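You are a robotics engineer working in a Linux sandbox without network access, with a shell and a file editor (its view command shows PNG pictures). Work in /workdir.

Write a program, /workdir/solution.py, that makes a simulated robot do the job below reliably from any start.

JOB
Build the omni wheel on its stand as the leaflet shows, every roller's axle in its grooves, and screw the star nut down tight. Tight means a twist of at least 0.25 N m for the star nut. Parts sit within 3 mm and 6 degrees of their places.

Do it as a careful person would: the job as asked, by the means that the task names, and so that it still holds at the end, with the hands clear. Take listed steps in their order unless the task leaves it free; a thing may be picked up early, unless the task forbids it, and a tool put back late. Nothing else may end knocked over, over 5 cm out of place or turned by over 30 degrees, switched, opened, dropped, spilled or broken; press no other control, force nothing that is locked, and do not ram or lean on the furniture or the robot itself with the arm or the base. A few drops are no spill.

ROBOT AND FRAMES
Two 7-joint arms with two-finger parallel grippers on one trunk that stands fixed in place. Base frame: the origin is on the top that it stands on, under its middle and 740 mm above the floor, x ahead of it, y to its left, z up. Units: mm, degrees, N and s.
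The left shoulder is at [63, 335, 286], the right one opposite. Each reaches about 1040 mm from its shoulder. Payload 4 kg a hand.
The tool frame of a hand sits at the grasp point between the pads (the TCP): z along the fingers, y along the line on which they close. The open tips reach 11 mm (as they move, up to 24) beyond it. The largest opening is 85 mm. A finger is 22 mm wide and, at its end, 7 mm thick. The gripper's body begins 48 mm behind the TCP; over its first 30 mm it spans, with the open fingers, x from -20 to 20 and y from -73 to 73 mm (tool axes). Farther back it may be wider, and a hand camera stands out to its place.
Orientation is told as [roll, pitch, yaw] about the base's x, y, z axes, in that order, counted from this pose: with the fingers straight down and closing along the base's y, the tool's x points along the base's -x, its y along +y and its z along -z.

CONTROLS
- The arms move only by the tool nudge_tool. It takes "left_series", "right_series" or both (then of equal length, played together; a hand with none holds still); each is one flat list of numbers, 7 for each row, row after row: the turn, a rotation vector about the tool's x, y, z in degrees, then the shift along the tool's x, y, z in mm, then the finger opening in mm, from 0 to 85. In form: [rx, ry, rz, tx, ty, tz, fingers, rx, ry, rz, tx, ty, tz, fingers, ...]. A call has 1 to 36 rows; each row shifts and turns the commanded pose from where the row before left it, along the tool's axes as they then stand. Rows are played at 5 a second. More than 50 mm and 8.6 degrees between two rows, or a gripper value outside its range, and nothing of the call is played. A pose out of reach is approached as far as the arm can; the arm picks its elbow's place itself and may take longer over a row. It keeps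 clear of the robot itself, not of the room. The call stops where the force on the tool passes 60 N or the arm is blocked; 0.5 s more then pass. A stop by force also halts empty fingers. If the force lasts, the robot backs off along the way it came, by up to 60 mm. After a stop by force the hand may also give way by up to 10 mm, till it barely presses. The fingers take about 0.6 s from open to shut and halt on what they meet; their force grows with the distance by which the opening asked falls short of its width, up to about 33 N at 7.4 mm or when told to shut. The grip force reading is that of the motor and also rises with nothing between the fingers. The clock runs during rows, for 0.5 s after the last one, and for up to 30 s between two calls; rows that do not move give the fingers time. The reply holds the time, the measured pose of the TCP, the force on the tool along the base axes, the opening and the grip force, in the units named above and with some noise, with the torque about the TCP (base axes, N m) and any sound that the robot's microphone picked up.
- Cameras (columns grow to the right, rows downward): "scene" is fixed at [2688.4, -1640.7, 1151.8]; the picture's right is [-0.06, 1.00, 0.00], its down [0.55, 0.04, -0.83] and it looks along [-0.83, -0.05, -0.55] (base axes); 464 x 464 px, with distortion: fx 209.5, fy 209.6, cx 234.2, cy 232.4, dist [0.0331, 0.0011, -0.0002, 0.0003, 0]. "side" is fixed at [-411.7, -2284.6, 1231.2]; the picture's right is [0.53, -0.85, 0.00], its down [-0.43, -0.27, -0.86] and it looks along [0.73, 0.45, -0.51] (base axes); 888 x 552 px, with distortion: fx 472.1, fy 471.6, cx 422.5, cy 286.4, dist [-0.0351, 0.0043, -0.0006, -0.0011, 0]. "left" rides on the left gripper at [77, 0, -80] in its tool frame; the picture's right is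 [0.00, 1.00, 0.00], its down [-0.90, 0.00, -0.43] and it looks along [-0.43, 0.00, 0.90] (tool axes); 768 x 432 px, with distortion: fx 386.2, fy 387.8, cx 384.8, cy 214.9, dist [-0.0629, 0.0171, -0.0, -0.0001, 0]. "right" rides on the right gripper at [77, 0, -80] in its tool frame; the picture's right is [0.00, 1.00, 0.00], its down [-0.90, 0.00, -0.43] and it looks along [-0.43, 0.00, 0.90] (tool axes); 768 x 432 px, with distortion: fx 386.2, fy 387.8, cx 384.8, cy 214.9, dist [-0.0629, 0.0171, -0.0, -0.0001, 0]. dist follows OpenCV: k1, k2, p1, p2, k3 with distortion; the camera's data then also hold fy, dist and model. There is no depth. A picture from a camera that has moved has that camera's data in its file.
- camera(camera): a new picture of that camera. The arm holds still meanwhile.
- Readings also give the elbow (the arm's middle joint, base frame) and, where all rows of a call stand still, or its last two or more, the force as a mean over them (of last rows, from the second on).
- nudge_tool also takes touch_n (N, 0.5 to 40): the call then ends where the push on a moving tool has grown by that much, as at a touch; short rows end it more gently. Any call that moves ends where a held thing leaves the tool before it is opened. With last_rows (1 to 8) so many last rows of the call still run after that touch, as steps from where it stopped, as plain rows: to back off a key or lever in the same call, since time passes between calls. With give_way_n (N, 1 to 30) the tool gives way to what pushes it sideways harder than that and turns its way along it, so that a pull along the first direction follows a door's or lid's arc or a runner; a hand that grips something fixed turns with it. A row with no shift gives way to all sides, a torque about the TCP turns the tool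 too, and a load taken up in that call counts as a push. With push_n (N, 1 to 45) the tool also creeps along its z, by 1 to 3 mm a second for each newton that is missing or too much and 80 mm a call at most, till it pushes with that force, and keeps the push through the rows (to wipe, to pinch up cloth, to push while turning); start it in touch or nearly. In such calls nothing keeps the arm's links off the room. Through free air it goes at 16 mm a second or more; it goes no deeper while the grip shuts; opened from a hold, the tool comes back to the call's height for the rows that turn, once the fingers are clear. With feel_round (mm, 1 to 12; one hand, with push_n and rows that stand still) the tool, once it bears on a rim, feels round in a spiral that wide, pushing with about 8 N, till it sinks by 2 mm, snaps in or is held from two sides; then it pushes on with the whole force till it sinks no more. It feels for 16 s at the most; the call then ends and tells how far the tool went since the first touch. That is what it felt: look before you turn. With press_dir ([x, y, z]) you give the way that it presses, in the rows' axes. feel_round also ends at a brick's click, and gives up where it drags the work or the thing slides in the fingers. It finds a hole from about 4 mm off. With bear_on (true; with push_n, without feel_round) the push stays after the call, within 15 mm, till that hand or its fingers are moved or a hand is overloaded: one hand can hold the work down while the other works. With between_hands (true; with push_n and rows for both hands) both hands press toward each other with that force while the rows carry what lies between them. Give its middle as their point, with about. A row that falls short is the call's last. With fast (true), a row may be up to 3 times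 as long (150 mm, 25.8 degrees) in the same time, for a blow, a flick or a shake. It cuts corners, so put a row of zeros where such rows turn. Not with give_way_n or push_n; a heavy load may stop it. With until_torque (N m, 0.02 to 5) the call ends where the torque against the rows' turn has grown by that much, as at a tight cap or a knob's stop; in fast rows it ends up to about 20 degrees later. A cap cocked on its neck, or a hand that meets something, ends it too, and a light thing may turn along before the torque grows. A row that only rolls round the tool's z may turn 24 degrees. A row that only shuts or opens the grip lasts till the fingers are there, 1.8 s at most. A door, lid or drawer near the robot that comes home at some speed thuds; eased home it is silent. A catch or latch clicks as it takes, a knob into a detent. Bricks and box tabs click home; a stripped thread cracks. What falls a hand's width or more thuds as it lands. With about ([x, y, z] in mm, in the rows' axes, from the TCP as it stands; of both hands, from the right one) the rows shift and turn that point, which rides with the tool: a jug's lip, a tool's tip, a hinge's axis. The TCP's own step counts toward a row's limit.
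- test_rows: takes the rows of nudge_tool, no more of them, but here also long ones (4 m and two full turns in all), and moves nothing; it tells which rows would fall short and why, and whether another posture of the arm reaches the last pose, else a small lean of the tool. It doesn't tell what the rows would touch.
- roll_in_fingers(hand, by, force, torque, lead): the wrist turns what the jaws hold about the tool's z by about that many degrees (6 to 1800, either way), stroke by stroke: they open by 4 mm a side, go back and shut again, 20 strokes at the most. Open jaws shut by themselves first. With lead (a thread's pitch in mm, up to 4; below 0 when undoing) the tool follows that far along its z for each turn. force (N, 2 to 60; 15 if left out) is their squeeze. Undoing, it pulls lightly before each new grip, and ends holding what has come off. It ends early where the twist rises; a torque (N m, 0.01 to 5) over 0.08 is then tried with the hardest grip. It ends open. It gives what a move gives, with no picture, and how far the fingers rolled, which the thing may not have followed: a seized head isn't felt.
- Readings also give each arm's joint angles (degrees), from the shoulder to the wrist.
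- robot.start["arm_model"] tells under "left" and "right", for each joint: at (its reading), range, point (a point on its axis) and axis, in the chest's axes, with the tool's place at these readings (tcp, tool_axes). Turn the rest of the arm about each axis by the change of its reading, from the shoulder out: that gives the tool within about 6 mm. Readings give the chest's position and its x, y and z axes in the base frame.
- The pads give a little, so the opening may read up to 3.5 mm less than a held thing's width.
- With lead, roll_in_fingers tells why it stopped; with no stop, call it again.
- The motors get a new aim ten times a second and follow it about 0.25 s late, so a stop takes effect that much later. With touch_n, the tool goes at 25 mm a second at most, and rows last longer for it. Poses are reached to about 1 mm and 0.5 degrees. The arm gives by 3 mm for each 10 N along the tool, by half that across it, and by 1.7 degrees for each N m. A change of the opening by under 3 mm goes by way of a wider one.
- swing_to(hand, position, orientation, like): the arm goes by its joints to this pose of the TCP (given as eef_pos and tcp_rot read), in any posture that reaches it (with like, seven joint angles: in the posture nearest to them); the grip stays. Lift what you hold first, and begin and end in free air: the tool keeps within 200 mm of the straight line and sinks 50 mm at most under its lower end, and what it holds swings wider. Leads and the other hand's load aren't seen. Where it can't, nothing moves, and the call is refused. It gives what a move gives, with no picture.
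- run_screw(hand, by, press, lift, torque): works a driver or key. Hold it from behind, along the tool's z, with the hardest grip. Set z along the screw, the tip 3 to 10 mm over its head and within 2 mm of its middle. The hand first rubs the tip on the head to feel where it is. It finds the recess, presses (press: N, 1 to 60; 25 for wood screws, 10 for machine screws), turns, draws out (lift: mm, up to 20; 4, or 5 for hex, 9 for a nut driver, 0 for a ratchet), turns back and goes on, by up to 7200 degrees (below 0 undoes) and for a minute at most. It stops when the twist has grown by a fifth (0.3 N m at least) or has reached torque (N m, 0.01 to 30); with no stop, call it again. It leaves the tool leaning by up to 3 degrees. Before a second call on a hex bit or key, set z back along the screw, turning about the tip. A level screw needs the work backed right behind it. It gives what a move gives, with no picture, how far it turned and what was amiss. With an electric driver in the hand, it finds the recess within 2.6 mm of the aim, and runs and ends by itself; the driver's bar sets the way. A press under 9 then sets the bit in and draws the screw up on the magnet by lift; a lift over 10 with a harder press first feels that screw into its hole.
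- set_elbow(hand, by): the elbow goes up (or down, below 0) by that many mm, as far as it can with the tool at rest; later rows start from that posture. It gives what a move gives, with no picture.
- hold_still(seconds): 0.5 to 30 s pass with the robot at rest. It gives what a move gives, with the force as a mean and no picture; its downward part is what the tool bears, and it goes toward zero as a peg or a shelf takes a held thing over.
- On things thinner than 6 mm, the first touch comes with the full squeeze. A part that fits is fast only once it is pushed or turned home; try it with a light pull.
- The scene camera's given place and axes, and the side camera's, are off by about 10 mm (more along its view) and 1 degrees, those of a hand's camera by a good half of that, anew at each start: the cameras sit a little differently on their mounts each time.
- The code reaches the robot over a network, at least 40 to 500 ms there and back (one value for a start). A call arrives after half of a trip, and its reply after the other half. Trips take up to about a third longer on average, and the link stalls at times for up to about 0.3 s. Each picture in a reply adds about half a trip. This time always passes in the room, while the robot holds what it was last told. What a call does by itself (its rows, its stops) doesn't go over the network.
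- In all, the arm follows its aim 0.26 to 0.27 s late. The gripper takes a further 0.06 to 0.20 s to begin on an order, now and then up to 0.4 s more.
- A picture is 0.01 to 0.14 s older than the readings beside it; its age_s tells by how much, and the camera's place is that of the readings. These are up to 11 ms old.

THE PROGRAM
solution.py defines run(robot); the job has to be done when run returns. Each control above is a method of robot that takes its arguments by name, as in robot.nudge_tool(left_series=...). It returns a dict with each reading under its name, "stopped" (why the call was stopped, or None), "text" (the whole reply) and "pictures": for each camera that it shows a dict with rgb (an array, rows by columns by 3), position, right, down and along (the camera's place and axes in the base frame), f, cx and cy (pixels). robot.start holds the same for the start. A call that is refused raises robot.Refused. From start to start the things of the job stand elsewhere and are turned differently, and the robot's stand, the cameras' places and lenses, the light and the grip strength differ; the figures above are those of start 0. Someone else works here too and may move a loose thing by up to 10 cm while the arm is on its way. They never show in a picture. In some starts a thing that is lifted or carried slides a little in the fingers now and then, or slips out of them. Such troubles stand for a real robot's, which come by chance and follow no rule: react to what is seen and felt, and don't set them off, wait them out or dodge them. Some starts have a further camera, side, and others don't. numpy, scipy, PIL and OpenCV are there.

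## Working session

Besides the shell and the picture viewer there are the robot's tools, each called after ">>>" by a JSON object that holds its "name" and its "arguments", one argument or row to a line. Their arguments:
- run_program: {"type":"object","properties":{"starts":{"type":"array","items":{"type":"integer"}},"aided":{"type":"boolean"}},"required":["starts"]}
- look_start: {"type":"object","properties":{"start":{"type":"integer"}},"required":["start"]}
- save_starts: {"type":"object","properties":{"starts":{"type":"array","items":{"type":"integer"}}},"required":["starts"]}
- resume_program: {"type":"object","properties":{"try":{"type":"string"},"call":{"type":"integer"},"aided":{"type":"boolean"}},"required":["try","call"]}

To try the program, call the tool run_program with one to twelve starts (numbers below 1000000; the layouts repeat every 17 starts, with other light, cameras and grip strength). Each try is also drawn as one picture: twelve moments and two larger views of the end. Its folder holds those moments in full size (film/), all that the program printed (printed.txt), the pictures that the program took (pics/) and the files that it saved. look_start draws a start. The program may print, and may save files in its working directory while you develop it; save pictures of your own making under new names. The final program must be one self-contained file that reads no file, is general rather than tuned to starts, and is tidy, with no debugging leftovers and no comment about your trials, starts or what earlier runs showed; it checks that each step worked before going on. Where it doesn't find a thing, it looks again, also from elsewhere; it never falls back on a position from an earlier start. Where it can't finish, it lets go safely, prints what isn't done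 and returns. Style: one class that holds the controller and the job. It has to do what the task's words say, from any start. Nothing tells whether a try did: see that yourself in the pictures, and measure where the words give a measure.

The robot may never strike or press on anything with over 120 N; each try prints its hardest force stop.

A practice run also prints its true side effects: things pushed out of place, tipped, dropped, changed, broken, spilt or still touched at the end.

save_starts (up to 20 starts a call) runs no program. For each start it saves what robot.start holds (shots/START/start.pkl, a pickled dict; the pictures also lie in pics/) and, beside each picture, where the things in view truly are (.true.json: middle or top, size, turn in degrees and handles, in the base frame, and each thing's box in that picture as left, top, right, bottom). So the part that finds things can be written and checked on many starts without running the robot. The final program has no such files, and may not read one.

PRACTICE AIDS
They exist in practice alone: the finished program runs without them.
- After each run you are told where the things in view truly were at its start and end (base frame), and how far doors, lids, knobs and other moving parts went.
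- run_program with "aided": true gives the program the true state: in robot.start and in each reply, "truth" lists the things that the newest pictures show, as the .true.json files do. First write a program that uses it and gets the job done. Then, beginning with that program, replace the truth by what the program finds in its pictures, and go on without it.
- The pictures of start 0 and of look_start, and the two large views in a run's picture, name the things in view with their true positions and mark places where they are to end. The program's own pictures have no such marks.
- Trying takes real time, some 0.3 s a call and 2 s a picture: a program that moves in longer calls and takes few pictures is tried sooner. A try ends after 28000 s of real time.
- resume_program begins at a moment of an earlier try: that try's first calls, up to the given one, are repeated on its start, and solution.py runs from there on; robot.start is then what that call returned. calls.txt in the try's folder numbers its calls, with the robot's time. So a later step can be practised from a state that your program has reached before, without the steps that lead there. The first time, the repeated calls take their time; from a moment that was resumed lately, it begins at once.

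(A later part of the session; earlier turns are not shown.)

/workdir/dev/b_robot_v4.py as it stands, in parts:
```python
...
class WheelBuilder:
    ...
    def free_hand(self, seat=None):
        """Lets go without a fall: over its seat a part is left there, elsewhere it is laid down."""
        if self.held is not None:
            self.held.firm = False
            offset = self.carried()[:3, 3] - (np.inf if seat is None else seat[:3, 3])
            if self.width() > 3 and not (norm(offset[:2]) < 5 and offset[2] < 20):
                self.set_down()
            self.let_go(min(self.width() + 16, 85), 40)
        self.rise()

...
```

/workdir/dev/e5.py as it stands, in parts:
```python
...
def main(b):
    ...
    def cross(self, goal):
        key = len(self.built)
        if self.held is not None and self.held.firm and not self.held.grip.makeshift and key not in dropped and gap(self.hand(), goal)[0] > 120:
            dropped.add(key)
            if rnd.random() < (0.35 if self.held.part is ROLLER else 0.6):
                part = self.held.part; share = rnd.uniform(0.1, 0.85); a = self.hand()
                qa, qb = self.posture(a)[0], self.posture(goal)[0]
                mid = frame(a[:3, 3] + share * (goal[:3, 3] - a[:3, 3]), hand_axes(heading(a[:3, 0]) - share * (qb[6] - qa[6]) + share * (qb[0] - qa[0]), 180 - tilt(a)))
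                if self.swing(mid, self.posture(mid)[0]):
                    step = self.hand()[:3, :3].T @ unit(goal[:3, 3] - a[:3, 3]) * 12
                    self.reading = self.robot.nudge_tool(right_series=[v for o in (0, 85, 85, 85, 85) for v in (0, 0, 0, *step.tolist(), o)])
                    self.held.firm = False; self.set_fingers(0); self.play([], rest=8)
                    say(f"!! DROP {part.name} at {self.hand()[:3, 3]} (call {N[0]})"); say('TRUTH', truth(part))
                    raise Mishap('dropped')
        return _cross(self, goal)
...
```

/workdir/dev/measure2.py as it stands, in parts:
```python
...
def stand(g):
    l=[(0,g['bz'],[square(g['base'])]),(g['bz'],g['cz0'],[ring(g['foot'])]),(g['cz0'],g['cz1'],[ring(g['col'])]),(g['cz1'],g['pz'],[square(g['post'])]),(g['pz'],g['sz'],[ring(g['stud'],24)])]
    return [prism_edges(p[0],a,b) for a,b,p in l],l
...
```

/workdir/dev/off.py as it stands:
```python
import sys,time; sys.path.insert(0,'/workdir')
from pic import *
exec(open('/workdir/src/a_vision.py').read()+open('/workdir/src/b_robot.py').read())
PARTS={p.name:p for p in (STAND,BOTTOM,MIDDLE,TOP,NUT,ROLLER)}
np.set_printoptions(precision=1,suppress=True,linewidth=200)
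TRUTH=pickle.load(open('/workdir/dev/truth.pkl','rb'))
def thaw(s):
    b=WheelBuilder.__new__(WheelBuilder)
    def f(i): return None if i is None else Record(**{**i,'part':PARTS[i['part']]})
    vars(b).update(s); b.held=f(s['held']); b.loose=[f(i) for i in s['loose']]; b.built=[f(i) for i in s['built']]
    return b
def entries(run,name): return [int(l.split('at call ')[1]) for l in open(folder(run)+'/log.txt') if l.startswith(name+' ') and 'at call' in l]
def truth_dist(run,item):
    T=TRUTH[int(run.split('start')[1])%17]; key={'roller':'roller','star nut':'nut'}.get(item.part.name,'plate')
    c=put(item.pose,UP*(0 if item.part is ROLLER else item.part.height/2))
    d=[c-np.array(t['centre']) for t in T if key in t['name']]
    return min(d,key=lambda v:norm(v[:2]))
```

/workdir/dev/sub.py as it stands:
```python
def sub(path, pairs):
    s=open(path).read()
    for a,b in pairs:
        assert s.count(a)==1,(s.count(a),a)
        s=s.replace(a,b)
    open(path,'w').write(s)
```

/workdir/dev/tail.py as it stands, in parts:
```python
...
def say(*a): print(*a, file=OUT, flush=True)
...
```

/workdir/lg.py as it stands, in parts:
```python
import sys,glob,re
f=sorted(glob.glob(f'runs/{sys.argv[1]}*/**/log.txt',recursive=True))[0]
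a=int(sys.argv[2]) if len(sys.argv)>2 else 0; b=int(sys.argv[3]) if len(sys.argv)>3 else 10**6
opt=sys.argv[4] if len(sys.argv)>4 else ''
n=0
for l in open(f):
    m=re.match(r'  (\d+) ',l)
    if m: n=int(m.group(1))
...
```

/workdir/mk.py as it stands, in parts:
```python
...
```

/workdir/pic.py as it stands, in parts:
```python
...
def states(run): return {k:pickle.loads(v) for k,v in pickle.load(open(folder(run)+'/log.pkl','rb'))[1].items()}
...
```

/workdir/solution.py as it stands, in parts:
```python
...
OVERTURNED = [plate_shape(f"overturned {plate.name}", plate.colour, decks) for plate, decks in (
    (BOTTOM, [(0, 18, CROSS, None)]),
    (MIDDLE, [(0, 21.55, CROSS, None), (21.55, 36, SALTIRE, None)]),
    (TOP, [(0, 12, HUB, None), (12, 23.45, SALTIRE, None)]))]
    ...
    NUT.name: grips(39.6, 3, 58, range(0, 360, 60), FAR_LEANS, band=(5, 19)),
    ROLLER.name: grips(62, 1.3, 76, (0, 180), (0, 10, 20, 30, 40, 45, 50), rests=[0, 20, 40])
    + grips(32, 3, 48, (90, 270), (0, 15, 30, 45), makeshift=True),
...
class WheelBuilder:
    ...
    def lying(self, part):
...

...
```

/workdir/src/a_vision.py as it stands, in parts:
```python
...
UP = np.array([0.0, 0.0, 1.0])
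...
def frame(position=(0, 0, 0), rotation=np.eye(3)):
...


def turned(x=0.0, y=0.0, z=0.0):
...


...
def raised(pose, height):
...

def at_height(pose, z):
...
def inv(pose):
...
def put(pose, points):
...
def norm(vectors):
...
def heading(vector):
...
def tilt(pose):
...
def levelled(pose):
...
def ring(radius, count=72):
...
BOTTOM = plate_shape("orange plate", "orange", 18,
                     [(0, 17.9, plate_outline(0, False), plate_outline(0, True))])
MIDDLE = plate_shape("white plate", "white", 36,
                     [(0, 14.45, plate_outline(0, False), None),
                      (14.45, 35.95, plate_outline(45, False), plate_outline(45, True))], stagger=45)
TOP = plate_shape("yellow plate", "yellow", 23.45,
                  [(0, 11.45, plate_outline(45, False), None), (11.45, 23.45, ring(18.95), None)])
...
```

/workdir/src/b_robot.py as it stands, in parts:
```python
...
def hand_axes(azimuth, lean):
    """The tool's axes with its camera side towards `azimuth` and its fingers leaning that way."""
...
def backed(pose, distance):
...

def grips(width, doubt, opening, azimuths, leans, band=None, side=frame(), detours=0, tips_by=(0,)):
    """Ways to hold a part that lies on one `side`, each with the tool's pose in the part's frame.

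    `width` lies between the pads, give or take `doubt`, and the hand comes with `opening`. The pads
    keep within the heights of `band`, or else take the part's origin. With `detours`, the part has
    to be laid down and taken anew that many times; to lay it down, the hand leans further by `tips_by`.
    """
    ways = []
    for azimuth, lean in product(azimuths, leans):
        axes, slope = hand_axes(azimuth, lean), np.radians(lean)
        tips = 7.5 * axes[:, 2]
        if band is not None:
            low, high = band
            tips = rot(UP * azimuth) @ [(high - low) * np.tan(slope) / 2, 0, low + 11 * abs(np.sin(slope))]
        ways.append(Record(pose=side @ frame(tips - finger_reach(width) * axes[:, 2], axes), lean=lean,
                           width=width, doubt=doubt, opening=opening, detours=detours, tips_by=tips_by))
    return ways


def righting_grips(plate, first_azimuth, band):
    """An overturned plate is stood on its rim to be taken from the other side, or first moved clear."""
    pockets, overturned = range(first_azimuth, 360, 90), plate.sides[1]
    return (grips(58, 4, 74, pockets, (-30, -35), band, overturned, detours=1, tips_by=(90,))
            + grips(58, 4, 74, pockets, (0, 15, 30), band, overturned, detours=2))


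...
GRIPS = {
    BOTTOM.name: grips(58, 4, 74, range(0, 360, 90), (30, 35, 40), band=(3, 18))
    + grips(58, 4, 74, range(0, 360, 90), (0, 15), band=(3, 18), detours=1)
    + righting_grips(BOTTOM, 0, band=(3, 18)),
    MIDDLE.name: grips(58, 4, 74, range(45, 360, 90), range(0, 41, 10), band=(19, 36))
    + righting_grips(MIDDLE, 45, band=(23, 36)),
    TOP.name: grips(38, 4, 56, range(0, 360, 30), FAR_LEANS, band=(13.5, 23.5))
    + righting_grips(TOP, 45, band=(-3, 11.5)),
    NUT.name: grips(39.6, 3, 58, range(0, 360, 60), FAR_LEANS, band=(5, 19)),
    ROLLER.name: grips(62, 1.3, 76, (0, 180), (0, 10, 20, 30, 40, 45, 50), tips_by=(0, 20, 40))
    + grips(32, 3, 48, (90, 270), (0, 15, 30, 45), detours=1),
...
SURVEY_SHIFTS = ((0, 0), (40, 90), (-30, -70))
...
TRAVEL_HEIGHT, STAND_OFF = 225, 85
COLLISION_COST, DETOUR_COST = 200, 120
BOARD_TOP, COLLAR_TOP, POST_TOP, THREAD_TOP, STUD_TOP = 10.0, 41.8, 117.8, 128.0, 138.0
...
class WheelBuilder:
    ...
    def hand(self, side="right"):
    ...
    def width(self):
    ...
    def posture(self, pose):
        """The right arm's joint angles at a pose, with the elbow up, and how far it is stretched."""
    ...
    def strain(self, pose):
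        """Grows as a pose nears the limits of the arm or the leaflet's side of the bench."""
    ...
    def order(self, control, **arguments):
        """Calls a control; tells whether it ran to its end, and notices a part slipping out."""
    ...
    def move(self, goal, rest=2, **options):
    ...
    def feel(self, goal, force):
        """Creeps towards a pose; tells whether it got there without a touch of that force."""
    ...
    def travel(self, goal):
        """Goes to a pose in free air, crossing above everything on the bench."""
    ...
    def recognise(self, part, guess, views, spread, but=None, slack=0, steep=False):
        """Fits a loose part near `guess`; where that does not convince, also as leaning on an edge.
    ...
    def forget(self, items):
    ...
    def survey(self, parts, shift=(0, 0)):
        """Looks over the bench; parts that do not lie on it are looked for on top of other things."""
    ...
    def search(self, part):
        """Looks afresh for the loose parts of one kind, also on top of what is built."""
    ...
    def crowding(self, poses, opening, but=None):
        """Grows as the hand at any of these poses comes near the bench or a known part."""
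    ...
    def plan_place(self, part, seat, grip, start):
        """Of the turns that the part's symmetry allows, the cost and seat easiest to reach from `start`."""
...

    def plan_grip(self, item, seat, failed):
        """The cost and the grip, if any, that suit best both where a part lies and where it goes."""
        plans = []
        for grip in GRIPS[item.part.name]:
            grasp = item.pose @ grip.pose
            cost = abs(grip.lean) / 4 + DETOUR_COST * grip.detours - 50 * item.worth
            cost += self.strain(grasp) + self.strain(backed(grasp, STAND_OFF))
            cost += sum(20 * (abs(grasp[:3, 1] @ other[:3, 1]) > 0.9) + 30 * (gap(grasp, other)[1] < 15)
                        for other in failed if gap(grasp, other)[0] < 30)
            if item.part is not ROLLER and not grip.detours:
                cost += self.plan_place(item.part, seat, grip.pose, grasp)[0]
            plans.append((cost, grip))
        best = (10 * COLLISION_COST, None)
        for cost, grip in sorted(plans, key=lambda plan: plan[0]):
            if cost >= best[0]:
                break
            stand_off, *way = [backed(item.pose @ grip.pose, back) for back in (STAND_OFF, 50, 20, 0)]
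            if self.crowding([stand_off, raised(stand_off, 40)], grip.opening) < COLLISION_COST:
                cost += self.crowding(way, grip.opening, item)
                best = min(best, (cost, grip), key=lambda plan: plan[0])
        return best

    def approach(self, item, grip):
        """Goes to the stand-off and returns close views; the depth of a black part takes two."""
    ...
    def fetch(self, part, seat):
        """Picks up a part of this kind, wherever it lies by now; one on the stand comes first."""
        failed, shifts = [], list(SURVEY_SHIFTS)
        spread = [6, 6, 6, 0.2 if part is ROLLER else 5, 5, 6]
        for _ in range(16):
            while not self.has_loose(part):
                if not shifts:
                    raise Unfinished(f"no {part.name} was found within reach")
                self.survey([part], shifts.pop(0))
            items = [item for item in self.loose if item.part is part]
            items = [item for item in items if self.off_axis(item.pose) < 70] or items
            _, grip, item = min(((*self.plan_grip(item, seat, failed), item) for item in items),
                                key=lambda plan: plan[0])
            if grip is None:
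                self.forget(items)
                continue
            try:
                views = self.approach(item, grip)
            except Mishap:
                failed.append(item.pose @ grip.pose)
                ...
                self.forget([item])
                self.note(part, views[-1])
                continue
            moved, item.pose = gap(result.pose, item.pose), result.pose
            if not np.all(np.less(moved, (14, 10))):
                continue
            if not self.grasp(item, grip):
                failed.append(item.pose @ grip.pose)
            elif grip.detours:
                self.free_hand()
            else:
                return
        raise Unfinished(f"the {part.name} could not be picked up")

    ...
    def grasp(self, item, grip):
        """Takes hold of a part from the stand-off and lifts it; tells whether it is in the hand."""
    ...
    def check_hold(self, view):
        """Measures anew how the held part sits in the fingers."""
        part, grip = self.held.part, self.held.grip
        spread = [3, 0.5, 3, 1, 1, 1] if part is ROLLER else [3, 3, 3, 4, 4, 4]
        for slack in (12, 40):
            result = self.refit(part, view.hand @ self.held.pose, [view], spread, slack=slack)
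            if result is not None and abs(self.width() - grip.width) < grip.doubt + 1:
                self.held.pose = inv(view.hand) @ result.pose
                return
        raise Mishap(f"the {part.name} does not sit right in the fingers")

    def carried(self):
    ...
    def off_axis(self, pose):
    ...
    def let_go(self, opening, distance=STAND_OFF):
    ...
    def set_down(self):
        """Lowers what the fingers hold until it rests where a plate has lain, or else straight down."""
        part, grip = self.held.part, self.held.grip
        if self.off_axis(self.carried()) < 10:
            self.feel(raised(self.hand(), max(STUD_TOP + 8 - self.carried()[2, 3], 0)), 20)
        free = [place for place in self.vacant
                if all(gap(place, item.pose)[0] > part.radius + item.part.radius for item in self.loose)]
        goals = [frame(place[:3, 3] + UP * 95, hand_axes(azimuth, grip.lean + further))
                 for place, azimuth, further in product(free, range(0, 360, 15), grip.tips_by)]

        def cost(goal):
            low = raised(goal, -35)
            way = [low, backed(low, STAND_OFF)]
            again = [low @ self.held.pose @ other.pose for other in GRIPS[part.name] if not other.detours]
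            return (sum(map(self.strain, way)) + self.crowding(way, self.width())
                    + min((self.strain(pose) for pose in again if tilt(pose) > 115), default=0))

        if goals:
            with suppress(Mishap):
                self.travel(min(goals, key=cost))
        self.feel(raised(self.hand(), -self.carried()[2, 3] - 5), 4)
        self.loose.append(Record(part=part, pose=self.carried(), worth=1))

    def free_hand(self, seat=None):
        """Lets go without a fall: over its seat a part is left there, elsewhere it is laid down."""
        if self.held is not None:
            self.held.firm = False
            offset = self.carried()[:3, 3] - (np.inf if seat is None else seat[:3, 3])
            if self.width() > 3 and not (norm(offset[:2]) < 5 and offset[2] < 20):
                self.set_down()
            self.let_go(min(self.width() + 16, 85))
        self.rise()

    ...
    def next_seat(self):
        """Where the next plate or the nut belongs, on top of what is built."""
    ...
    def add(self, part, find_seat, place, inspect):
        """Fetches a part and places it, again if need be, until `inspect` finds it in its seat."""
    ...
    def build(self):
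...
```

```bash
cd /workdir; python3 - <<'EOF'
import sys; sys.path.insert(0,'dev')
from sub import sub
sub('src/b_robot.py',[
('''band=None, side=frame(), detours=0, tips_by=(0,)):''','''band=None, side=frame(), detours=0, rests=((0, 0),)):'''),
('''    to be laid down and taken anew that many times; to lay it down, the hand leans further by `tips_by`.
''','''    to be laid down and taken anew that many times. Each of `rests` is a way to lay it down: how far
    beyond a free place, and by how much the hand leans further for it.
'''),
('''                           width=width, doubt=doubt, opening=opening, detours=detours, tips_by=tips_by))
''','''                           width=width, doubt=doubt, opening=opening, detours=detours,
                           rests=[frame([beyond, 0, 95], hand_axes(0, lean + by)) for beyond, by in rests]))
'''),
('''    """An overturned plate is stood on its rim to be taken from the other side, or first moved clear."""''',
 '''    """An overturned plate is stood on its rim to be pulled over, or else first moved clear."""'''),
('detours=1, tips_by=(90,))','detours=1, rests=[(50, 90)])'),
('''(0, 10, 20, 30, 40, 45, 50), tips_by=(0, 20, 40))''','''(0, 10, 20, 30, 40, 45, 50), rests=[(0, 0), (0, 30)])'''),
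('COLLISION_COST, DETOUR_COST = 200, 120','COLLISION_COST, DETOUR_COST = 200, 150'),
('def plan_grip(self, item, seat, failed):','def plan_grip(self, item, seat, failed, detour_cost):'),
('DETOUR_COST * grip.detours','detour_cost * grip.detours'),
('''        failed, shifts = [], list(SURVEY_SHIFTS)''','''        failed, shifts, detour_cost = [], list(SURVEY_SHIFTS), DETOUR_COST'''),
('''self.plan_grip(item, seat, failed), item)''','''self.plan_grip(item, seat, failed, detour_cost), item)'''),
('''            elif grip.detours:
                self.free_hand()
''','''            elif grip.detours:
                detour_cost += DETOUR_COST
                self.lay_aside()
                self.survey([part])
'''),
('''        goals = [frame(place[:3, 3] + UP * 95, hand_axes(azimuth, grip.lean + further))
                 for place, azimuth, further in product(free, range(0, 360, 15), grip.tips_by)]

        def cost(goal):
            low = raised(goal, -35)
            way = [low, backed(low, STAND_OFF)]
            again = [low @ self.held.pose @ other.pose for other in GRIPS[part.name] if not other.detours]
            return (sum(map(self.strain, way)) + self.crowding(way, self.width())
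                    + min((self.strain(pose) for pose in again if tilt(pose) > 115), default=0))

        if goals:
            with suppress(Mishap):
                self.travel(min(goals, key=cost))
        self.feel(raised(self.hand(), -self.carried()[2, 3] - 5), 4)
        self.loose.append(Record(part=part, pose=self.carried(), worth=1))
''','''        goals = [place @ turned(z=turn) @ rest
                 for place, turn, rest in product(free, range(0, 360, 15), self.held.grip.rests)]

        def cost(goal):
            way = [raised(goal, -40), backed(raised(goal, -40), STAND_OFF), at_height(goal, TRAVEL_HEIGHT)]
            return sum(map(self.strain, way)) + self.crowding(way, self.width())

        if goals:
            with suppress(Mishap):
                self.travel(min(goals, key=cost))
        self.feel(raised(self.hand(), -self.carried()[2, 3] - 5), 4)

    def lay_aside(self):
        """Lays the held part down; a plate stood on its rim is then pulled over on to its underside."""
        self.set_down()
        part, pose = self.held.part, self.carried()
        self.let_go(self.held.grip.opening)
        if abs(tilt(pose) - 90) < 10:
            outward = pose[:3, 2]
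            hook = frame(put(pose, UP * (part.height + 25)) + UP * 55, hand_axes(heading(outward), 25))
            self.opening["right"] = 56.0
            self.travel(hook)
            self.move(frame(-100 * outward) @ hook)
'''),
('''        part, grip = self.held.part, self.held.grip
        if self.off_axis(self.carried()) < 10:''','''        part = self.held.part
        if self.off_axis(self.carried()) < 10:'''),
('''            self.let_go(min(self.width() + 16, 85))''','''            self.let_go(min(self.width() + 16, 85), 40)'''),
])
EOF
cat > dev/o13.py <<'EOF'
from off import *
import glob
seen=set()
for f in sorted(glob.glob('runs/023_*'))+sorted(glob.glob('runs/024_*'))+sorted(glob.glob('runs/015_*')):
    run=f[5:]; lay=int(run.split('start')[1])%17
    if lay in seen: continue
    seen.add(lay); S=states(run); b=thaw(S[entries(run,'fetch')[0]]); row=[]
    item=[i for i in b.loose if i.part is BOTTOM][0]; b.forget([item]); place=levelled(item.pose)
    if lay==14:
        for g in GRIPS[BOTTOM.name][:12]:
            gr=item.pose@g.pose; print(g.lean,round(heading(gr[:3,0])),round(b.strain(gr)),b.posture(gr)[0].round(),round(b.posture(gr)[1]),round(b.plan_place(BOTTOM,b.next_seat(),g.pose,gr)[0]),b.crowding([backed(gr,k) for k in (85,50,20,0)],74))
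    for part in (BOTTOM,MIDDLE):
        grip=[g for g in GRIPS[part.name] if g.lean<0][0]; hp=inv(grip.pose)
        def cost(goal):
            way=[raised(goal,-40),backed(raised(goal,-40),STAND_OFF),at_height(goal,TRAVEL_HEIGHT)]
            return sum(map(b.strain,way))+b.crowding(way,58)
        g=min([place@turned(z=a)@grip.rests[0] for a in range(0,360,15)],key=cost)
        pose=g@hp; pose=raised(pose,place[2,3]+(61 if part is MIDDLE else 56.3)-pose[2,3]); o=pose[:3,2]
        hook=frame(put(pose,UP*(part.height+25))+UP*55,hand_axes(heading(o),25))
        row.append((round(tilt(pose)),round(heading(o)),int(cost(g)),b.posture(g)[0][4:].round(),hook[:3,3].round(),int(b.strain(hook)),int(b.strain(frame(-100*o)@hook)),b.crowding([hook,frame(-100*o)@hook],56)))
    print(lay,place[:2,3],*row,flush=True)
EOF
python3 dev/o13.py
```

```text
0 [ 666.7 -272.5] (90, 84, 0, array([-62.,  76., 132.]), array([ 677., -173.,  121.]), 0, 0, np.float64(0.0)) (90, 84, 0, array([-62.,  76., 132.]), array([ 679., -153.,  126.]), 0, 0, np.float64(0.0))
1 [ 491.5 -312.1] (90, 115, 1, array([-39.,  88., 154.]), array([ 449., -221.,  112.]), 0, 0, np.float64(0.0)) (90, 115, 1, array([-39.,  88., 154.]), array([ 441., -203.,  116.]), 0, 0, np.float64(0.0))
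2 [ 490.  -273.4] (90, 124, 1, array([-37.,  90., 154.]), array([ 434., -190.,  112.]), 0, 0, np.float64(0.0)) (90, 124, 1, array([-37.,  90., 154.]), array([ 422., -174.,  117.]), 0, 0, np.float64(0.0))
4 [ 676.5 -312.4] (90, 86, 0, array([-58.,  81., 130.]), array([ 684., -212.,  120.]), 0, 0, np.float64(0.0)) (90, 86, 0, array([-58.,  81., 130.]), array([ 685., -192.,  125.]), 0, 0, np.float64(0.0))
6 [ 749.6 -325.8] (90, -69, 0, array([  66.,   71., -122.]), array([ 785., -420.,  120.]), 0, 0, np.float64(0.0)) (90, -69, 0, array([  66.,   71., -122.]), array([ 792., -438.,  125.]), 0, 0, np.float64(0.0))
7 [ 504.6 -312.1] (90, 112, 0, array([-41.,  87., 152.]), array([ 467., -219.,  112.]), 0, 0, np.float64(0.0)) (90, 112, 0, array([-41.,  87., 152.]), array([ 460., -200.,  117.]), 0, 0, np.float64(0.0))
8 [ 611.6 -294.9] (90, 95, 0, array([-54.,  83., 139.]), array([ 603., -195.,  118.]), 0, 0, np.float64(0.0)) (90, 95, 0, array([-54.,  83., 139.]), array([ 602., -175.,  123.]), 0, 0, np.float64(0.0))
9 [ 710.4 -311.4] (90, 87, 0, array([-57.,  85., 124.]), array([ 716., -211.,  120.]), 0, 0, np.float64(0.0)) (90, 87, 0, array([-57.,  85., 124.]), array([ 717., -191.,  125.]), 0, 0, np.float64(0.0))
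11 [ 736.  -295.8] (90, 83, 0, array([-60.,  82., 120.]), array([ 749., -196.,  120.]), 0, 0, np.float64(0.0)) (90, 83, 0, array([-60.,  82., 120.]), array([ 751., -176.,  125.]), 0, 0, np.float64(0.0))
13 [ 738.2 -284.4] (90, 74, 0, array([-66.,  72., 122.]), array([ 765., -188.,  123.]), 0, 0, np.float64(0.0)) (90, 74, 0, array([-66.,  72., 122.]), array([ 771., -169.,  127.]), 0, 0, np.float64(0.0))
15 [ 691.8 -300.9] (90, 88, 0, array([-58.,  83., 127.]), array([ 696., -201.,  122.]), 0, 0, np.float64(0.0)) (90, 88, 0, array([-58.,  83., 127.]), array([ 697., -181.,  126.]), 0, 0, np.float64(0.0))
16 [ 721.6 -333.7] (90, -81, 0, array([  60.,   82., -123.]), array([ 738., -433.,  121.]), 0, 0, np.float64(0.0)) (90, -81, 0, array([  60.,   82., -123.]), array([ 741., -452.,  126.]), 0, 0, np.float64(0.0))
10 [ 701.2 -239.9] (90, -68, 0, array([  62.,   76., -126.]), array([ 739., -333.,  121.]), 0, 0, np.float64(0.0)) (90, -68, 0, array([  62.,   76., -126.]), array([ 746., -351.,  126.]), 0, 0, np.float64(0.0))
12 [ 672.6 -290.4] (90, 82, 0, array([-62.,  76., 132.]), array([ 686., -191.,  120.]), 0, 0, np.float64(0.0)) (90, 82, 0, array([-62.,  76., 132.]), array([ 689., -171.,  124.]), 0, 0, np.float64(0.0))
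30 83 0 [ -8.  64.   0.  59. -34.  63. 108.] 642 0 208.0
35 83 0 [-10.  65.   0.  59. -39.  65. 113.] 643 0 208.0
40 83 0 [-12.  67.   0.  58. -44.  67. 117.] 645 0 208.0
30 173 831414 [  4.  89.   0.   0.  -6. 121. 168.] 816 0 0.0
35 173 1296003 [  3.  90.   0.   0.  -7. 125. 168.] 839 0 0.0
40 173 1829829 [  3.  91.   0.   0.  -8. 129. 167.] 860 0 0.0
30 -97 126 [  19.   76.    0.   29.   27.   89. -119.] 712 0 208.0
35 -96 265 [  21.   81.    0.   22.   31.   95. -119.] 723 0 208.0
40 -96 6509 [  22.   87.    0.   10.   35.  103. -117.] 733 0 208.0
30 -7 115 [ 10.  49.   0.  95.  49.  11. -64.] 505 0 0.0
35 -7 219 [  11.   49.    0.   99.  102.   10. -117.] 482 0 0.0
40 -7 327 [  12.   50.    0.  104.  134.   17. -150.] 461 0 0.0
14 [ 715.6 -263.3] (90, 83, 0, array([-62.,  78., 124.]), array([ 727., -164.,  122.]), 0, 0, np.float64(0.0)) (90, 83, 0, array([-62.,  78., 124.]), array([ 730., -144.,  127.]), 0, 0, np.float64(0.0))
5 [ 689.3 -332.5] (90, 76, 0, array([-63.,  75., 130.]), array([ 713., -235.,  120.]), 0, 0, np.float64(0.0)) (90, 76, 0, array([-63.,  75., 130.]), array([ 718., -216.,  125.]), 0, 0, np.float64(0.0))
3 [ 680.7 -291.8] (90, 86, 0, array([-59.,  80., 129.]), array([ 687., -192.,  120.]), 0, 0, np.float64(0.0)) (90, 86, 0, array([-59.,  80., 129.]), array([ 688., -172.,  125.]), 0, 0, np.float64(0.0))
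```

```bash
cd /workdir; python3 - <<'EOF'
import sys; sys.path.insert(0,'dev')
from sub import sub
sub('src/b_robot.py',[
('''            return sum(map(self.strain, way)) + self.crowding(way, self.width())
''','''            return sum(map(self.strain, way)) + self.crowding(way, self.width()) + self.off_axis(goal) / 2
'''),
])
EOF
sed -i 's/+b.crowding(way,58)$/+b.crowding(way,58)+b.off_axis(goal)\/2/; s/lay==14/lay==99/; s/for part in (BOTTOM,MIDDLE)/for part in (MIDDLE,)/' dev/o13.py; python3 dev/o13.py | sed 's/array//g; s/np.float64//' | cut -c1-130
cat > dev/e7.py <<'EOF'
# stress test: every plate is overturned before it is wanted
import random
def main(b):
    rnd = random.Random(int(abs(b.reading['right_eef_pos'][0]*10)))
    def truth():
        t = b.robot.camera(camera='scene').get('truth', []); t = t['things'] if isinstance(t, dict) else t
        say('TRUTH', [(x['centre'], x.get('tilt')) for x in t if 'wheel plate' in x['name']])
    def overturn(part):
        keep = GRIPS[part.name]
        flip = [g for g in (righting_grips(TOP, 45, (1.5, 12)) if part is TOP else keep) if g.lean < 0]
        def plan():
            item = b.lying(part)[0] if hasattr(b, 'lying') else [i for i in b.loose if i.part is part][0]
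            item.pose = item.pose @ part.sides[1]; GRIPS[part.name] = flip
            grip = b.plan_grip(item, None, [], 0)[1]; GRIPS[part.name] = keep
            return item, grip
        try:
            item, grip = plan()
            if grip is None or b.strain(item.pose @ grip.pose) > 300:
                item.pose = item.pose @ part.sides[1]
                b.fetch(part, b.next_seat()); b.lay_aside(); b.survey([part]); item, grip = plan()
            r = b.recognise(part, item.pose, b.approach(item, grip), [6, 6, 6, 5, 5, 6], but=item, slack=20)
            say('!! seen with tilt', tilt(r.pose))
            item.pose = r.pose @ part.sides[1]; vacant = [*b.vacant, levelled(r.pose)]
            if b.grasp(item, grip):
                b.vacant = vacant
                for _ in range(200):
                    xy = b.stand[:2, 3] + rnd.uniform(135, 200) * ring(1, 72)[rnd.randrange(72)]
                    if xy[0] > 450 and -300 < xy[1] < -80 and all(norm(xy - i.pose[:2, 3]) > 85 + i.part.radius for i in b.loose):
                        b.vacant = [frame([*xy, 8])]; break
                b.lay_aside(); b.vacant = vacant
            say(f"!! OVERTURNED {part.name} (call {N[0]})")
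        except Exception: say(traceback.format_exc()); b.free_hand()
        GRIPS[part.name] = keep
        b.search(part)
    _add = WheelBuilder.add_plate; _lay = WheelBuilder.lay_aside
    def lay_aside(self): _lay(self); say('!! laid aside', N[0]); truth()
    def add_plate(self, part): overturn(part); _add(self, part)
    WheelBuilder.add_plate = add_plate; WheelBuilder.lay_aside = lay_aside
    if SHORT: WheelBuilder.add_rollers = lambda self, t: None; WheelBuilder.add_nut = WheelBuilder.tighten_nut = lambda self: None
    b.build()
SHORT = True
EOF
python3 mk.py dev dev/e7.py
```

```text
0 [ 666.7 -272.5] (90, 99, 86, ([-53.,  91., 129.]), ([ 647., -154.,  126.]), 0, 0, (0.0))
1 [ 491.5 -312.1] (90, 100, 87, ([-48.,  78., 154.]), ([ 471., -194.,  116.]), 0, 0, (0.0))
2 [ 490.  -273.4] (90, 94, 65, ([-57.,  72., 156.]), ([ 481., -153.,  117.]), 0, 0, (0.0))
4 [ 676.5 -312.4] (90, 86, 113, ([-58.,  81., 130.]), ([ 685., -192.,  125.]), 0, 0, (0.0))
6 [ 749.6 -325.8] (90, 66, 159, ([-69.,  67., 124.]), ([ 799., -216.,  125.]), 0, 0, (0.0))
7 [ 504.6 -312.1] (90, 97, 90, ([-51.,  77., 153.]), ([ 490., -193.,  117.]), 0, 0, (0.0))
8 [ 611.6 -294.9] (90, 95, 94, ([-54.,  83., 139.]), ([ 602., -175.,  123.]), 0, 0, (0.0))
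9 [ 710.4 -311.4] (90, 87, 130, ([-57.,  85., 124.]), ([ 717., -191.,  125.]), 0, 0, (0.0))
11 [ 736.  -295.8] (90, 83, 136, ([-60.,  82., 120.]), ([ 751., -176.,  125.]), 0, 0, (0.0))
13 [ 738.2 -284.4] (90, 74, 123, ([-66.,  72., 122.]), ([ 771., -169.,  127.]), 0, 0, (0.0))
15 [ 691.8 -300.9] (90, 88, 107, ([-58.,  83., 127.]), ([ 697., -181.,  126.]), 0, 0, (0.0))
16 [ 721.6 -333.7] (90, 69, 122, ([-67.,  70., 126.]), ([ 764., -221.,  126.]), 0, 0, (0.0))
10 [ 701.2 -239.9] (90, -68, 105, ([  62.,   76., -126.]), ([ 746., -351.,  126.]), 0, 0, (0.0))
12 [ 672.6 -290.4] (90, 97, 96, ([-53.,  91., 129.]), ([ 657., -171.,  124.]), 0, 0, (0.0))
14 [ 715.6 -263.3] (90, 83, 110, ([-62.,  78., 124.]), ([ 730., -144.,  127.]), 0, 0, (0.0))
5 [ 689.3 -332.5] (90, 76, 96, ([-63.,  75., 130.]), ([ 718., -216.,  125.]), 0, 0, (0.0))
3 [ 680.7 -291.8] (90, 86, 98, ([-59.,  80., 129.]), ([ 688., -172.,  125.]), 0, 0, (0.0))
```

>>> {"name": "run_program", "arguments": {
  "starts": [1,6],
  "aided": true
}}

```text
start 1: the program ran to its end; ended at 683 s after 285 calls; force stops 0; side effects: none; picture: runs/026_start1/film.png
truly, at the start (base frame, mm): wheel stand middle [513.0, -94.0, 69.0], turned -164.0 degrees; rubber roller middle [210.0, -123.0, 29.0], turned -4.0 degrees; rubber roller middle [206.0, -183.0, 29.0], turned -4.0 degrees; rubber roller middle [202.0, -243.0, 29.0], turned -4.0 degrees; rubber roller middle [199.0, -303.0, 29.0], turned -4.0 degrees; rubber roller middle [312.0, -129.0, 29.0], turned -4.0 degrees; rubber roller middle [308.0, -189.0, 29.0], turned -4.0 degrees; rubber roller middle [304.0, -249.0, 29.0], turned -4.0 degrees; rubber roller middle [301.0, -309.0, 29.0], turned -4.0 degrees; wheel plate middle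 [492.0, -312.0, 9.0], turned 25.0 degrees; wheel plate middle [679.0, -307.0, 28.0], turned -39.0 degrees; wheel plate middle [891.0, -242.0, 22.0], turned -115.0 degrees; star nut middle [702.0, -29.0, 14.0], turned -91.0 degrees; omni wheel leaflet middle [436.0, 124.0, 133.0], turned 5.0 degrees; omni wheel parts board middle [770.0, -188.0, 5.0], turned 0.0 degrees
truly, at the end (base frame, mm): wheel stand middle [513.0, -94.0, 69.0], turned -164.0 degrees; rubber roller middle [210.0, -123.0, 29.0], turned -4.0 degrees; rubber roller middle [206.0, -183.0, 29.0], turned -4.0 degrees; rubber roller middle [202.0, -243.0, 29.0], turned -4.0 degrees; rubber roller middle [199.0, -303.0, 29.0], turned -4.0 degrees; rubber roller middle [312.0, -129.0, 29.0], turned -4.0 degrees; rubber roller middle [308.0, -189.0, 29.0], turned -4.0 degrees; rubber roller middle [304.0, -249.0, 29.0], turned -4.0 degrees; rubber roller middle [301.0, -309.0, 29.0], turned -4.0 degrees; wheel plate middle [513.0, -94.0, 51.0], turned 103.0 degrees; wheel plate middle [513.0, -94.0, 78.0], turned 17.0 degrees; wheel plate middle [513.0, -93.0, 108.0], turned -164.0 degrees; star nut middle [702.0, -28.0, 14.0], turned -91.0 degrees; omni wheel leaflet middle [436.0, 124.0, 133.0], turned 5.0 degrees; omni wheel parts board middle [770.0, -188.0, 5.0], turned 0.0 degrees; omni wheel parts board middle [255.0, -215.0, 16.0], turned -4.0 degrees
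truly, parts that move: brown mailer left inner wall turns from 90 (shut) to 0 (open) degrees: 0 at the start, 0 to 0 on the way, 0 at the end
calls 283 real 1083 cpu 101

start 6: the program ran to its end; ended at 260 s after 99 calls; force stops 0; side effects: none; picture: runs/026_start6/film.png
truly, at the start (base frame, mm): wheel stand middle [498.0, -121.0, 69.0], turned 164.0 degrees; rubber roller middle [185.0, -101.0, 29.0], turned 7.0 degrees; rubber roller middle [192.0, -161.0, 29.0], turned 7.0 degrees; rubber roller middle [199.0, -220.0, 29.0], turned 7.0 degrees; rubber roller middle [206.0, -280.0, 29.0], turned 7.0 degrees; rubber roller middle [286.0, -89.0, 29.0], turned 7.0 degrees; rubber roller middle [293.0, -149.0, 29.0], turned 7.0 degrees; rubber roller middle [300.0, -208.0, 29.0], turned 7.0 degrees; rubber roller middle [307.0, -268.0, 29.0], turned 7.0 degrees; wheel plate middle [749.0, -325.0, 19.0], turned -114.0 degrees; wheel plate middle [719.0, -117.0, 28.0], turned -10.0 degrees; wheel plate middle [882.0, -62.0, 22.0], turned 78.0 degrees; star nut middle [539.0, -251.0, 10.0], turned 176.0 degrees; omni wheel leaflet middle [530.0, 153.0, 133.0], turned 18.0 degrees; omni wheel parts board middle [246.0, -184.0, 16.0], turned 7.0 degrees
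truly, at the end (base frame, mm): wheel stand middle [498.0, -121.0, 69.0], turned 164.0 degrees; rubber roller middle [185.0, -101.0, 29.0], turned 7.0 degrees; rubber roller middle [192.0, -161.0, 29.0], turned 7.0 degrees; rubber roller middle [199.0, -220.0, 29.0], turned 7.0 degrees; rubber roller middle [206.0, -280.0, 29.0], turned 7.0 degrees; rubber roller middle [286.0, -89.0, 29.0], turned 7.0 degrees; rubber roller middle [293.0, -149.0, 29.0], turned 7.0 degrees; rubber roller middle [300.0, -208.0, 29.0], turned 7.0 degrees; rubber roller middle [307.0, -268.0, 29.0], turned 7.0 degrees; wheel plate middle [571.0, -207.0, 61.0], turned -180.0 degrees; wheel plate middle [719.0, -114.0, 28.0], turned -10.0 degrees; wheel plate middle [882.0, -62.0, 22.0], turned 78.0 degrees; star nut middle [539.0, -251.0, 10.0], turned 176.0 degrees; omni wheel leaflet middle [530.0, 153.0, 133.0], turned 18.0 degrees; omni wheel parts board middle [246.0, -184.0, 16.0], turned 7.0 degrees
Stopped because no orange plate was found within reach. Not done: the orange plate, the lower rollers, the white plate, the upper rollers, the yellow plate, putting the star nut on, tightening the star nut.
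calls 99 real 385 cpu 50
```

```bash
cd /workdir; for s in 1 6; do echo == $s; grep -E "^!!|^TRUTH|False|Error" runs/026_start$s/log.txt | cut -c1-130; done; python3 sm.py 026 | grep -v '^!!' | cut -c1-200; python3 lg.py 026_start6 36 62 | cut -c1-150 | grep -v "fit "; S=0.6 python3 pic.py 026_start6 39 58 61 64
```

```text
== 1
!! seen with tilt 0.09993264356178785
!! laid aside 55
TRUTH [([688.0, -145.0, 19.0], 180), ([679.0, -307.0, 28.0], 0), ([891.0, -242.0, 22.0], 0)]
!! OVERTURNED orange plate (call 56)
!! laid aside 90
TRUTH [([492.0, -304.0, 9.0], 0), ([679.0, -307.0, 28.0], 0), ([891.0, -242.0, 22.0], 0)]
!! seen with tilt 0.03633304523249299
!! laid aside 180
TRUTH [([513.0, -94.0, 51.0], 0), ([639.0, -138.0, 31.0], 3), ([891.0, -242.0, 22.0], 0)]
!! OVERTURNED white plate (call 181)
!! seen with tilt 0.031420215692869936
!! Refused swing_to it found no way there; nothing moved {'hand': 'right', 'position': [499.8918213150921, -216.8053622865986, 225
!! Refused swing_to it found no way there; nothing moved {'hand': 'right', 'position': [671.945910657546, -236.8526811432993, 264.
!! laid aside 245
TRUTH [([513.0, -94.0, 51.0], 0), ([513.0, -94.0, 78.0], 0), ([478.0, -229.0, 12.0], 0)]
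!! OVERTURNED yellow plate (call 246)
== 6
!! seen with tilt 0.08326907283393391
!! laid aside 58
TRUTH [([571.0, -207.0, 61.0], 90), ([719.0, -114.0, 28.0], 0), ([882.0, -62.0, 22.0], 0)]
!! OVERTURNED orange plate (call 59)
!! Unfinished no orange plate was found within reach (call 99)
== 026_start1 press 
1  nudge1 [487.1 -458.2 345.8] F[-0.1 -0.3 0.6] [24 27 67 79 -25 90 -140] 
== 026_start6 press 
1  nudge1 [478.1 -550.1 249.2] F[-0.2 -0.8 0.2] [-6 27 33 86 -15 72 -138] 
add_bottom_plate at call 36
 37 swing0 t134.3 [705.0 -305.2 225.4] [0.0 -30.1 -24.3] F[0.0 0.5 -0.3] w85.2
 38 nudge6 t136.4 [708.2 -309.1 110.3] [-0.4 -30.4 -24.0] F[-0.1 -0.2 -0.4] w74.1
!! seen with tilt 0.08326907283393391
grasp [orange plate ] at call 39
 40 nudge2 {touch_n: 6} t141.7 [741.5 -319.6 39.2] [0.0 -30.1 -24.3] F[-0.3 -0.8 1.2] w74.1
 41 nudge2 t143.0 [742.6 -323.7 32.7] [-0.3 -29.7 -24.1] F[0.2 0.0 -0.6] w74.1
 42 nudge2 t144.3 [742.6 -323.6 32.9] [-0.3 -29.7 -24.1] F[-0.5 -0.5 -0.6] w74.1
 43 nudge2 t145.6 [742.4 -323.6 32.9] [0.0 -30.1 -24.3] F[-0.1 -0.1 0.1] w74.1
 44 nudge2 t146.9 [743.5 -323.5 34.1] [0.1 -30.1 -24.3] F[-0.1 0.3 0.0] w74.1
 45 nudge3 t148.8 [743.5 -322.8 35.0] [0.1 -30.1 -24.2] F[-0.9 2.8 3.3] w59.5
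 46 nudge1 {touch_n: 15} t150.2 [743.3 -322.8 44.3] [-0.1 -30.0 -24.3] F[-0.1 0.2 -0.8] w59.5
 47 nudge3 t151.7 [743.4 -322.5 44.3] [-0.1 -30.0 -24.3] F[0.0 -0.4 -1.1] w59.5
 48 nudge6 t153.8 [703.4 -304.9 131.4] [-0.1 -30.0 -24.3] F[-0.7 -0.2 -0.6] w59.5
grasp -> True
lay_aside at call 48
set_down at call 48
 49 nudge3 t155.8 [706.1 -302.8 222.8] [-0.1 -29.9 -24.3] F[-0.3 0.4 -0.9] w59.5
 50 swing0 t161.2 [650.7 -198.9 224.8] [-0.2 59.8 -90.3] F[-0.3 -0.4 -1.7] w59.2
 51 nudge6 t163.3 [652.0 -199.5 102.9] [-0.1 60.2 -90.1] F[-0.7 -0.6 -1.6] w59.2
 52 nudge3 {touch_n: 4} t165.7 [652.4 -198.9 72.1] [-0.1 60.2 -90.1] F[-1.1 -0.9 0.1] w59.2 stopped in row 2 (right hand): the force on the tool chang
let_go [74] at call 52
 53 nudge3 t167.4 [652.4 -198.9 72.0] [-0.1 60.2 -90.1] F[-0.8 0.5 -0.3] w74.5
 54 nudge6 t169.5 [652.3 -269.6 116.2] [-0.1 60.2 -90.1] F[1.7 -0.3 -0.6] w74.5
 55 nudge3 t170.9 [649.4 -272.5 224.9] [-0.1 60.1 -90.1] F[0.7 -0.6 0.3] w56.6
 56 swing0 t173.6 [651.6 -148.3 225.6] [0.0 24.8 -89.7] F[0.0 -0.2 -0.4] w56.6
 57 nudge6 t175.7 [648.9 -148.8 120.4] [0.0 25.3 -90.1] F[-0.9 -0.5 -0.1] w56.6
 58 nudge5 t177.6 [652.2 -246.1 120.9] [0.1 25.2 -89.9] F[0.2 -0.4 -0.5] w56.6
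!! laid aside 58
TRUTH [([571.0 -207.0 61.0] 90) ([719.0 -114.0 28.0] 0) ([882.0 -62.0 22.0] 0)]
!! OVERTURNED orange plate (call 59)
search [orange plate] at call 59
follow_stand at call 59
 60 nudge3 t179.6 [653.3 -245.5 225.7] [0.3 24.6 -89.8] F[-0.1 0.4 -0.1] w85.1
 61 swing0 t188.0 [464.9 -121.0 325.2] [0.2 25.0 -179.9] F[-0.3 0.0 -0.1] w85.1
 62 nudge4 t189.7 [464.7 -120.6 326.1] [-0.4 24.9 179.9] F[1.2 0.4 -0.6] w85.1
```

View /workdir/view/a.png

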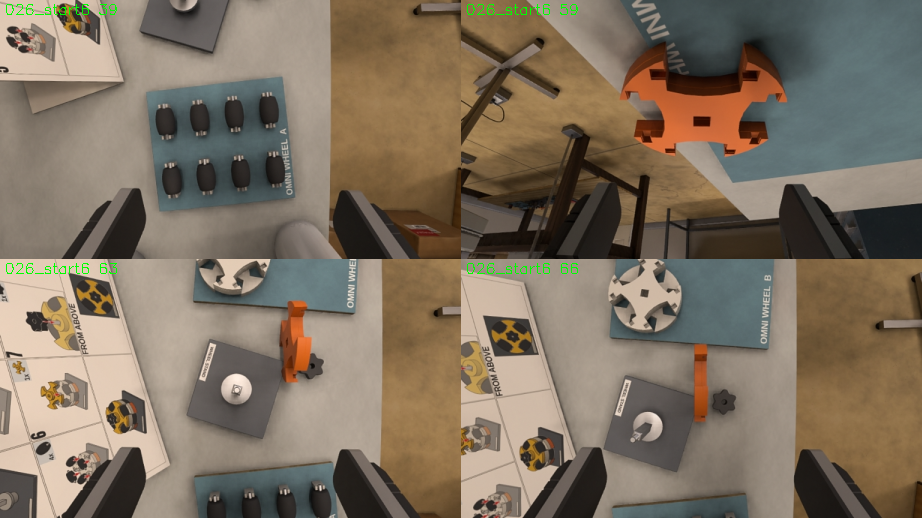

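```bash
cd /workdir; (python3 lg.py 026_start1 168 180; python3 lg.py 026_start1 229 245) | cut -c1-150 | grep -v "fit "
```

```text
 168 nudge1 {touch_n: 15} t417.9 [679.4 -299.7 64.6] [0.0 -30.0 -83.6] F[0.8 -0.4 -3.5] w59.2
 169 nudge3 t419.3 [679.3 -299.8 64.4] [0.0 -30.0 -83.6] F[-0.3 -0.1 -3.4] w59.2
 170 nudge6 t421.3 [675.0 -255.2 151.6] [0.0 -30.0 -83.6] F[-0.3 0.4 -2.1] w59.2
grasp -> True
lay_aside at call 170
set_down at call 170
 171 nudge2 t423.3 [673.7 -255.0 223.5] [-0.2 -29.9 -83.5] F[-1.0 -0.8 -2.3] w59.2
 172 swing0 t428.5 [632.7 -80.8 225.8] [0.2 59.9 -74.9] F[-0.5 0.0 -2.7] w59.2
 173 nudge6 t430.5 [631.4 -79.6 102.8] [-0.1 60.0 -75.1] F[0.3 -1.1 -1.7] w59.2
 174 nudge3 {touch_n: 4} t432.6 [630.9 -80.5 76.8] [-0.2 60.2 -75.1] F[-0.3 0.3 0.2] w59.2 the force on the tool changed by as much as was asked
let_go [74] at call 174
 175 nudge3 t434.4 [631.4 -80.7 76.0] [-0.2 60.2 -75.1] F[0.0 -0.7 -1.7] w74.1
 176 nudge6 t437.2 [651.2 -152.5 117.7] [-0.2 60.2 -75.1] F[0.1 -0.2 -0.2] w74.1
 177 nudge3 t438.6 [649.4 -152.0 224.3] [-0.3 60.0 -75.3] F[0.1 0.0 0.0] w56.0
 178 swing0 t441.0 [612.1 -12.1 225.3] [-0.2 25.2 -74.7] F[0.1 0.2 0.1] w56.0
 179 nudge6 t443.0 [613.7 -8.8 124.9] [0.2 24.9 -74.6] F[0.1 -0.3 -0.1] w56.0
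 180 nudge5 t444.8 [639.2 -113.1 124.6] [0.2 24.9 -74.6] F[0.5 0.7 0.0] w56.0
!! laid aside 180
 229 nudge2 t555.9 [885.3 -244.8 34.7] [0.0 -29.9 20.0] F[0.0 -0.2 0.1] w74.9
 230 nudge2 t557.0 [883.6 -243.7 33.2] [0.0 -29.8 20.0] F[-0.3 0.1 -0.7] w74.9
 231 nudge3 t558.6 [883.5 -243.1 33.8] [0.0 -29.9 20.0] F[-0.8 -1.6 2.2] w58.7
 232 nudge1 {touch_n: 15} t560.0 [882.3 -243.6 42.5] [0.0 -29.8 20.0] F[1.0 -0.5 0.0] w58.7
 233 nudge3 t561.3 [882.5 -243.5 42.9] [0.0 -29.8 20.0] F[-0.1 0.2 -1.0] w58.7
 234 nudge6 t563.3 [843.7 -259.0 129.6] [0.0 -29.9 20.0] F[0.6 0.1 -0.7] w58.7
grasp -> True
lay_aside at call 234
set_down at call 234
 235 nudge3 t565.6 [844.0 -256.9 224.9] [-0.1 -29.9 20.0] F[-0.5 -0.5 -0.3] w58.7
!! Refused swing_to it found no way there; nothing moved {hand: right position: [499.8918213150921 -216.8053622865986 225.0] orientation: [0.0 59.9999
!! Refused swing_to it found no way there; nothing moved {hand: right position: [671.945910657546 -236.8526811432993 264.95] orientation: [0.0 0.0 -18
 236 nudge21 t571.4 [671.6 -238.7 266.1] [-0.2 0.0 -179.8] F[-0.5 1.1 -0.9] w58.7
 237 swing0 t580.9 [500.3 -216.6 224.9] [0.4 60.1 -74.8] F[0.4 1.1 -0.9] w58.7
 238 nudge6 t582.8 [499.1 -217.3 104.1] [-0.6 59.8 -75.6] F[0.8 0.8 -1.1] w58.7
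 239 nudge3 {touch_n: 4} t585.6 [499.5 -217.2 63.7] [-0.7 59.8 -75.6] F[0.1 0.0 -0.5] w58.4 stopped in row 2 (right hand): the force on the tool chang
let_go [74] at call 239
 240 nudge3 t587.6 [499.7 -218.6 64.1] [-0.6 59.8 -75.6] F[-0.5 -0.8 0.6] w74.5
 241 nudge6 t589.6 [521.4 -286.9 103.6] [-0.7 59.8 -75.6] F[-0.2 0.7 -0.5] w74.2
 242 nudge3 t591.0 [516.8 -288.6 225.7] [-0.3 59.6 -75.1] F[0.2 -0.4 0.4] w56.3
 243 swing0 t593.5 [482.2 -158.4 224.5] [-0.1 25.1 -75.0] F[-0.5 0.5 0.1] w56.3
 244 nudge6 t595.5 [483.3 -156.3 115.8] [1.2 24.8 -74.5] F[1.1 0.8 9.6] w57.6
 245 nudge5 t597.2 [506.8 -257.0 105.3] [-1.3 25.3 -75.4] F[-0.1 0.5 -0.1] w56.6
!! laid aside 245
```

```bash
cd /workdir; cp src/b_robot.py dev/b_robot_hook.py; python3 - <<'EOF'
import sys; sys.path.insert(0,'dev')
from sub import sub
sub('src/b_robot.py',[
('''detours=0, rests=((0, 0),)):''','''detours=0, rests=None):'''),
('''    to be laid down and taken anew that many times. Each of `rests` is a way to lay it down: how far
    beyond a free place, and by how much the hand leans further for it.
''','''    to be laid down and taken anew that many times. The hand lays it down at the lean it was taken
    with, or at one of `rests`.
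'''),
('''                           width=width, doubt=doubt, opening=opening, detours=detours,
                           rests=[frame([beyond, 0, 95], hand_axes(0, lean + by)) for beyond, by in rests]))
''','''                           width=width, doubt=doubt, opening=opening, detours=detours, rests=rests or [lean]))
'''),
('''def righting_grips(plate, first_azimuth, band):
    """An overturned plate is stood on its rim to be pulled over, or else first moved clear."""''',
'''def righting_grips(plate, first_azimuth, leans, band):
    """An overturned plate is set on its rim, tipped well past upright, or else first moved clear."""'''),
('(-30, -35), band, overturned, detours=1, rests=[(50, 90)])','leans, band, overturned, detours=1, rests=[80])'),
('righting_grips(BOTTOM, 0, band','righting_grips(BOTTOM, 0, (-30, -35), band'),
('righting_grips(MIDDLE, 45, band','righting_grips(MIDDLE, 45, (-40, -45), band'),
('righting_grips(TOP, 45, band','righting_grips(TOP, 45, (-30, -40), band'),
('rests=[(0, 0), (0, 30)])','rests=[0, 20, 40])'),
('''        goals = [place @ turned(z=turn) @ rest
                 for place, turn, rest in product(free, range(0, 360, 15), self.held.grip.rests)]
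''','''        goals = [frame(place[:3, 3] + UP * 95, hand_axes(azimuth, lean))
                 for place, azimuth, lean in product(free, range(0, 360, 15), self.held.grip.rests)]
'''),
('''        """Lays the held part down; a plate stood on its rim is then pulled over on to its underside."""
        self.set_down()
        part, pose = self.held.part, self.carried()
        self.let_go(self.held.grip.opening)
        if abs(tilt(pose) - 90) < 10:
            outward = pose[:3, 2]
            hook = frame(put(pose, UP * (part.height + 25)) + UP * 55, hand_axes(heading(outward), 25))
            self.opening["right"] = 56.0
            self.travel(hook)
            self.move(frame(-100 * outward) @ hook)
''','''        """Lays the held part down; from under a tipped plate the fingers work themselves loose."""
        self.set_down()
        tipped, opening = self.held.grip.lean < 0, self.held.grip.opening
        if tipped:
            self.held = None
            self.order(self.robot.nudge_tool, right_series=[0, 0, 0, 0, 0, -3, 85, 0, 0, 0, 0, 0, -3, 66] * 16)
        self.let_go(opening, 30)
'''),
])
sub('dev/e7.py',[('righting_grips(TOP, 45, (1.5, 12))','righting_grips(TOP, 45, (-30,), (1.5, 12))'),
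('b.vacant = [frame([*xy, 8])]','b.vacant = [frame([*xy, 8])]')])
EOF
python3 mk.py dev dev/e7.py
```

```text
(no output)
```

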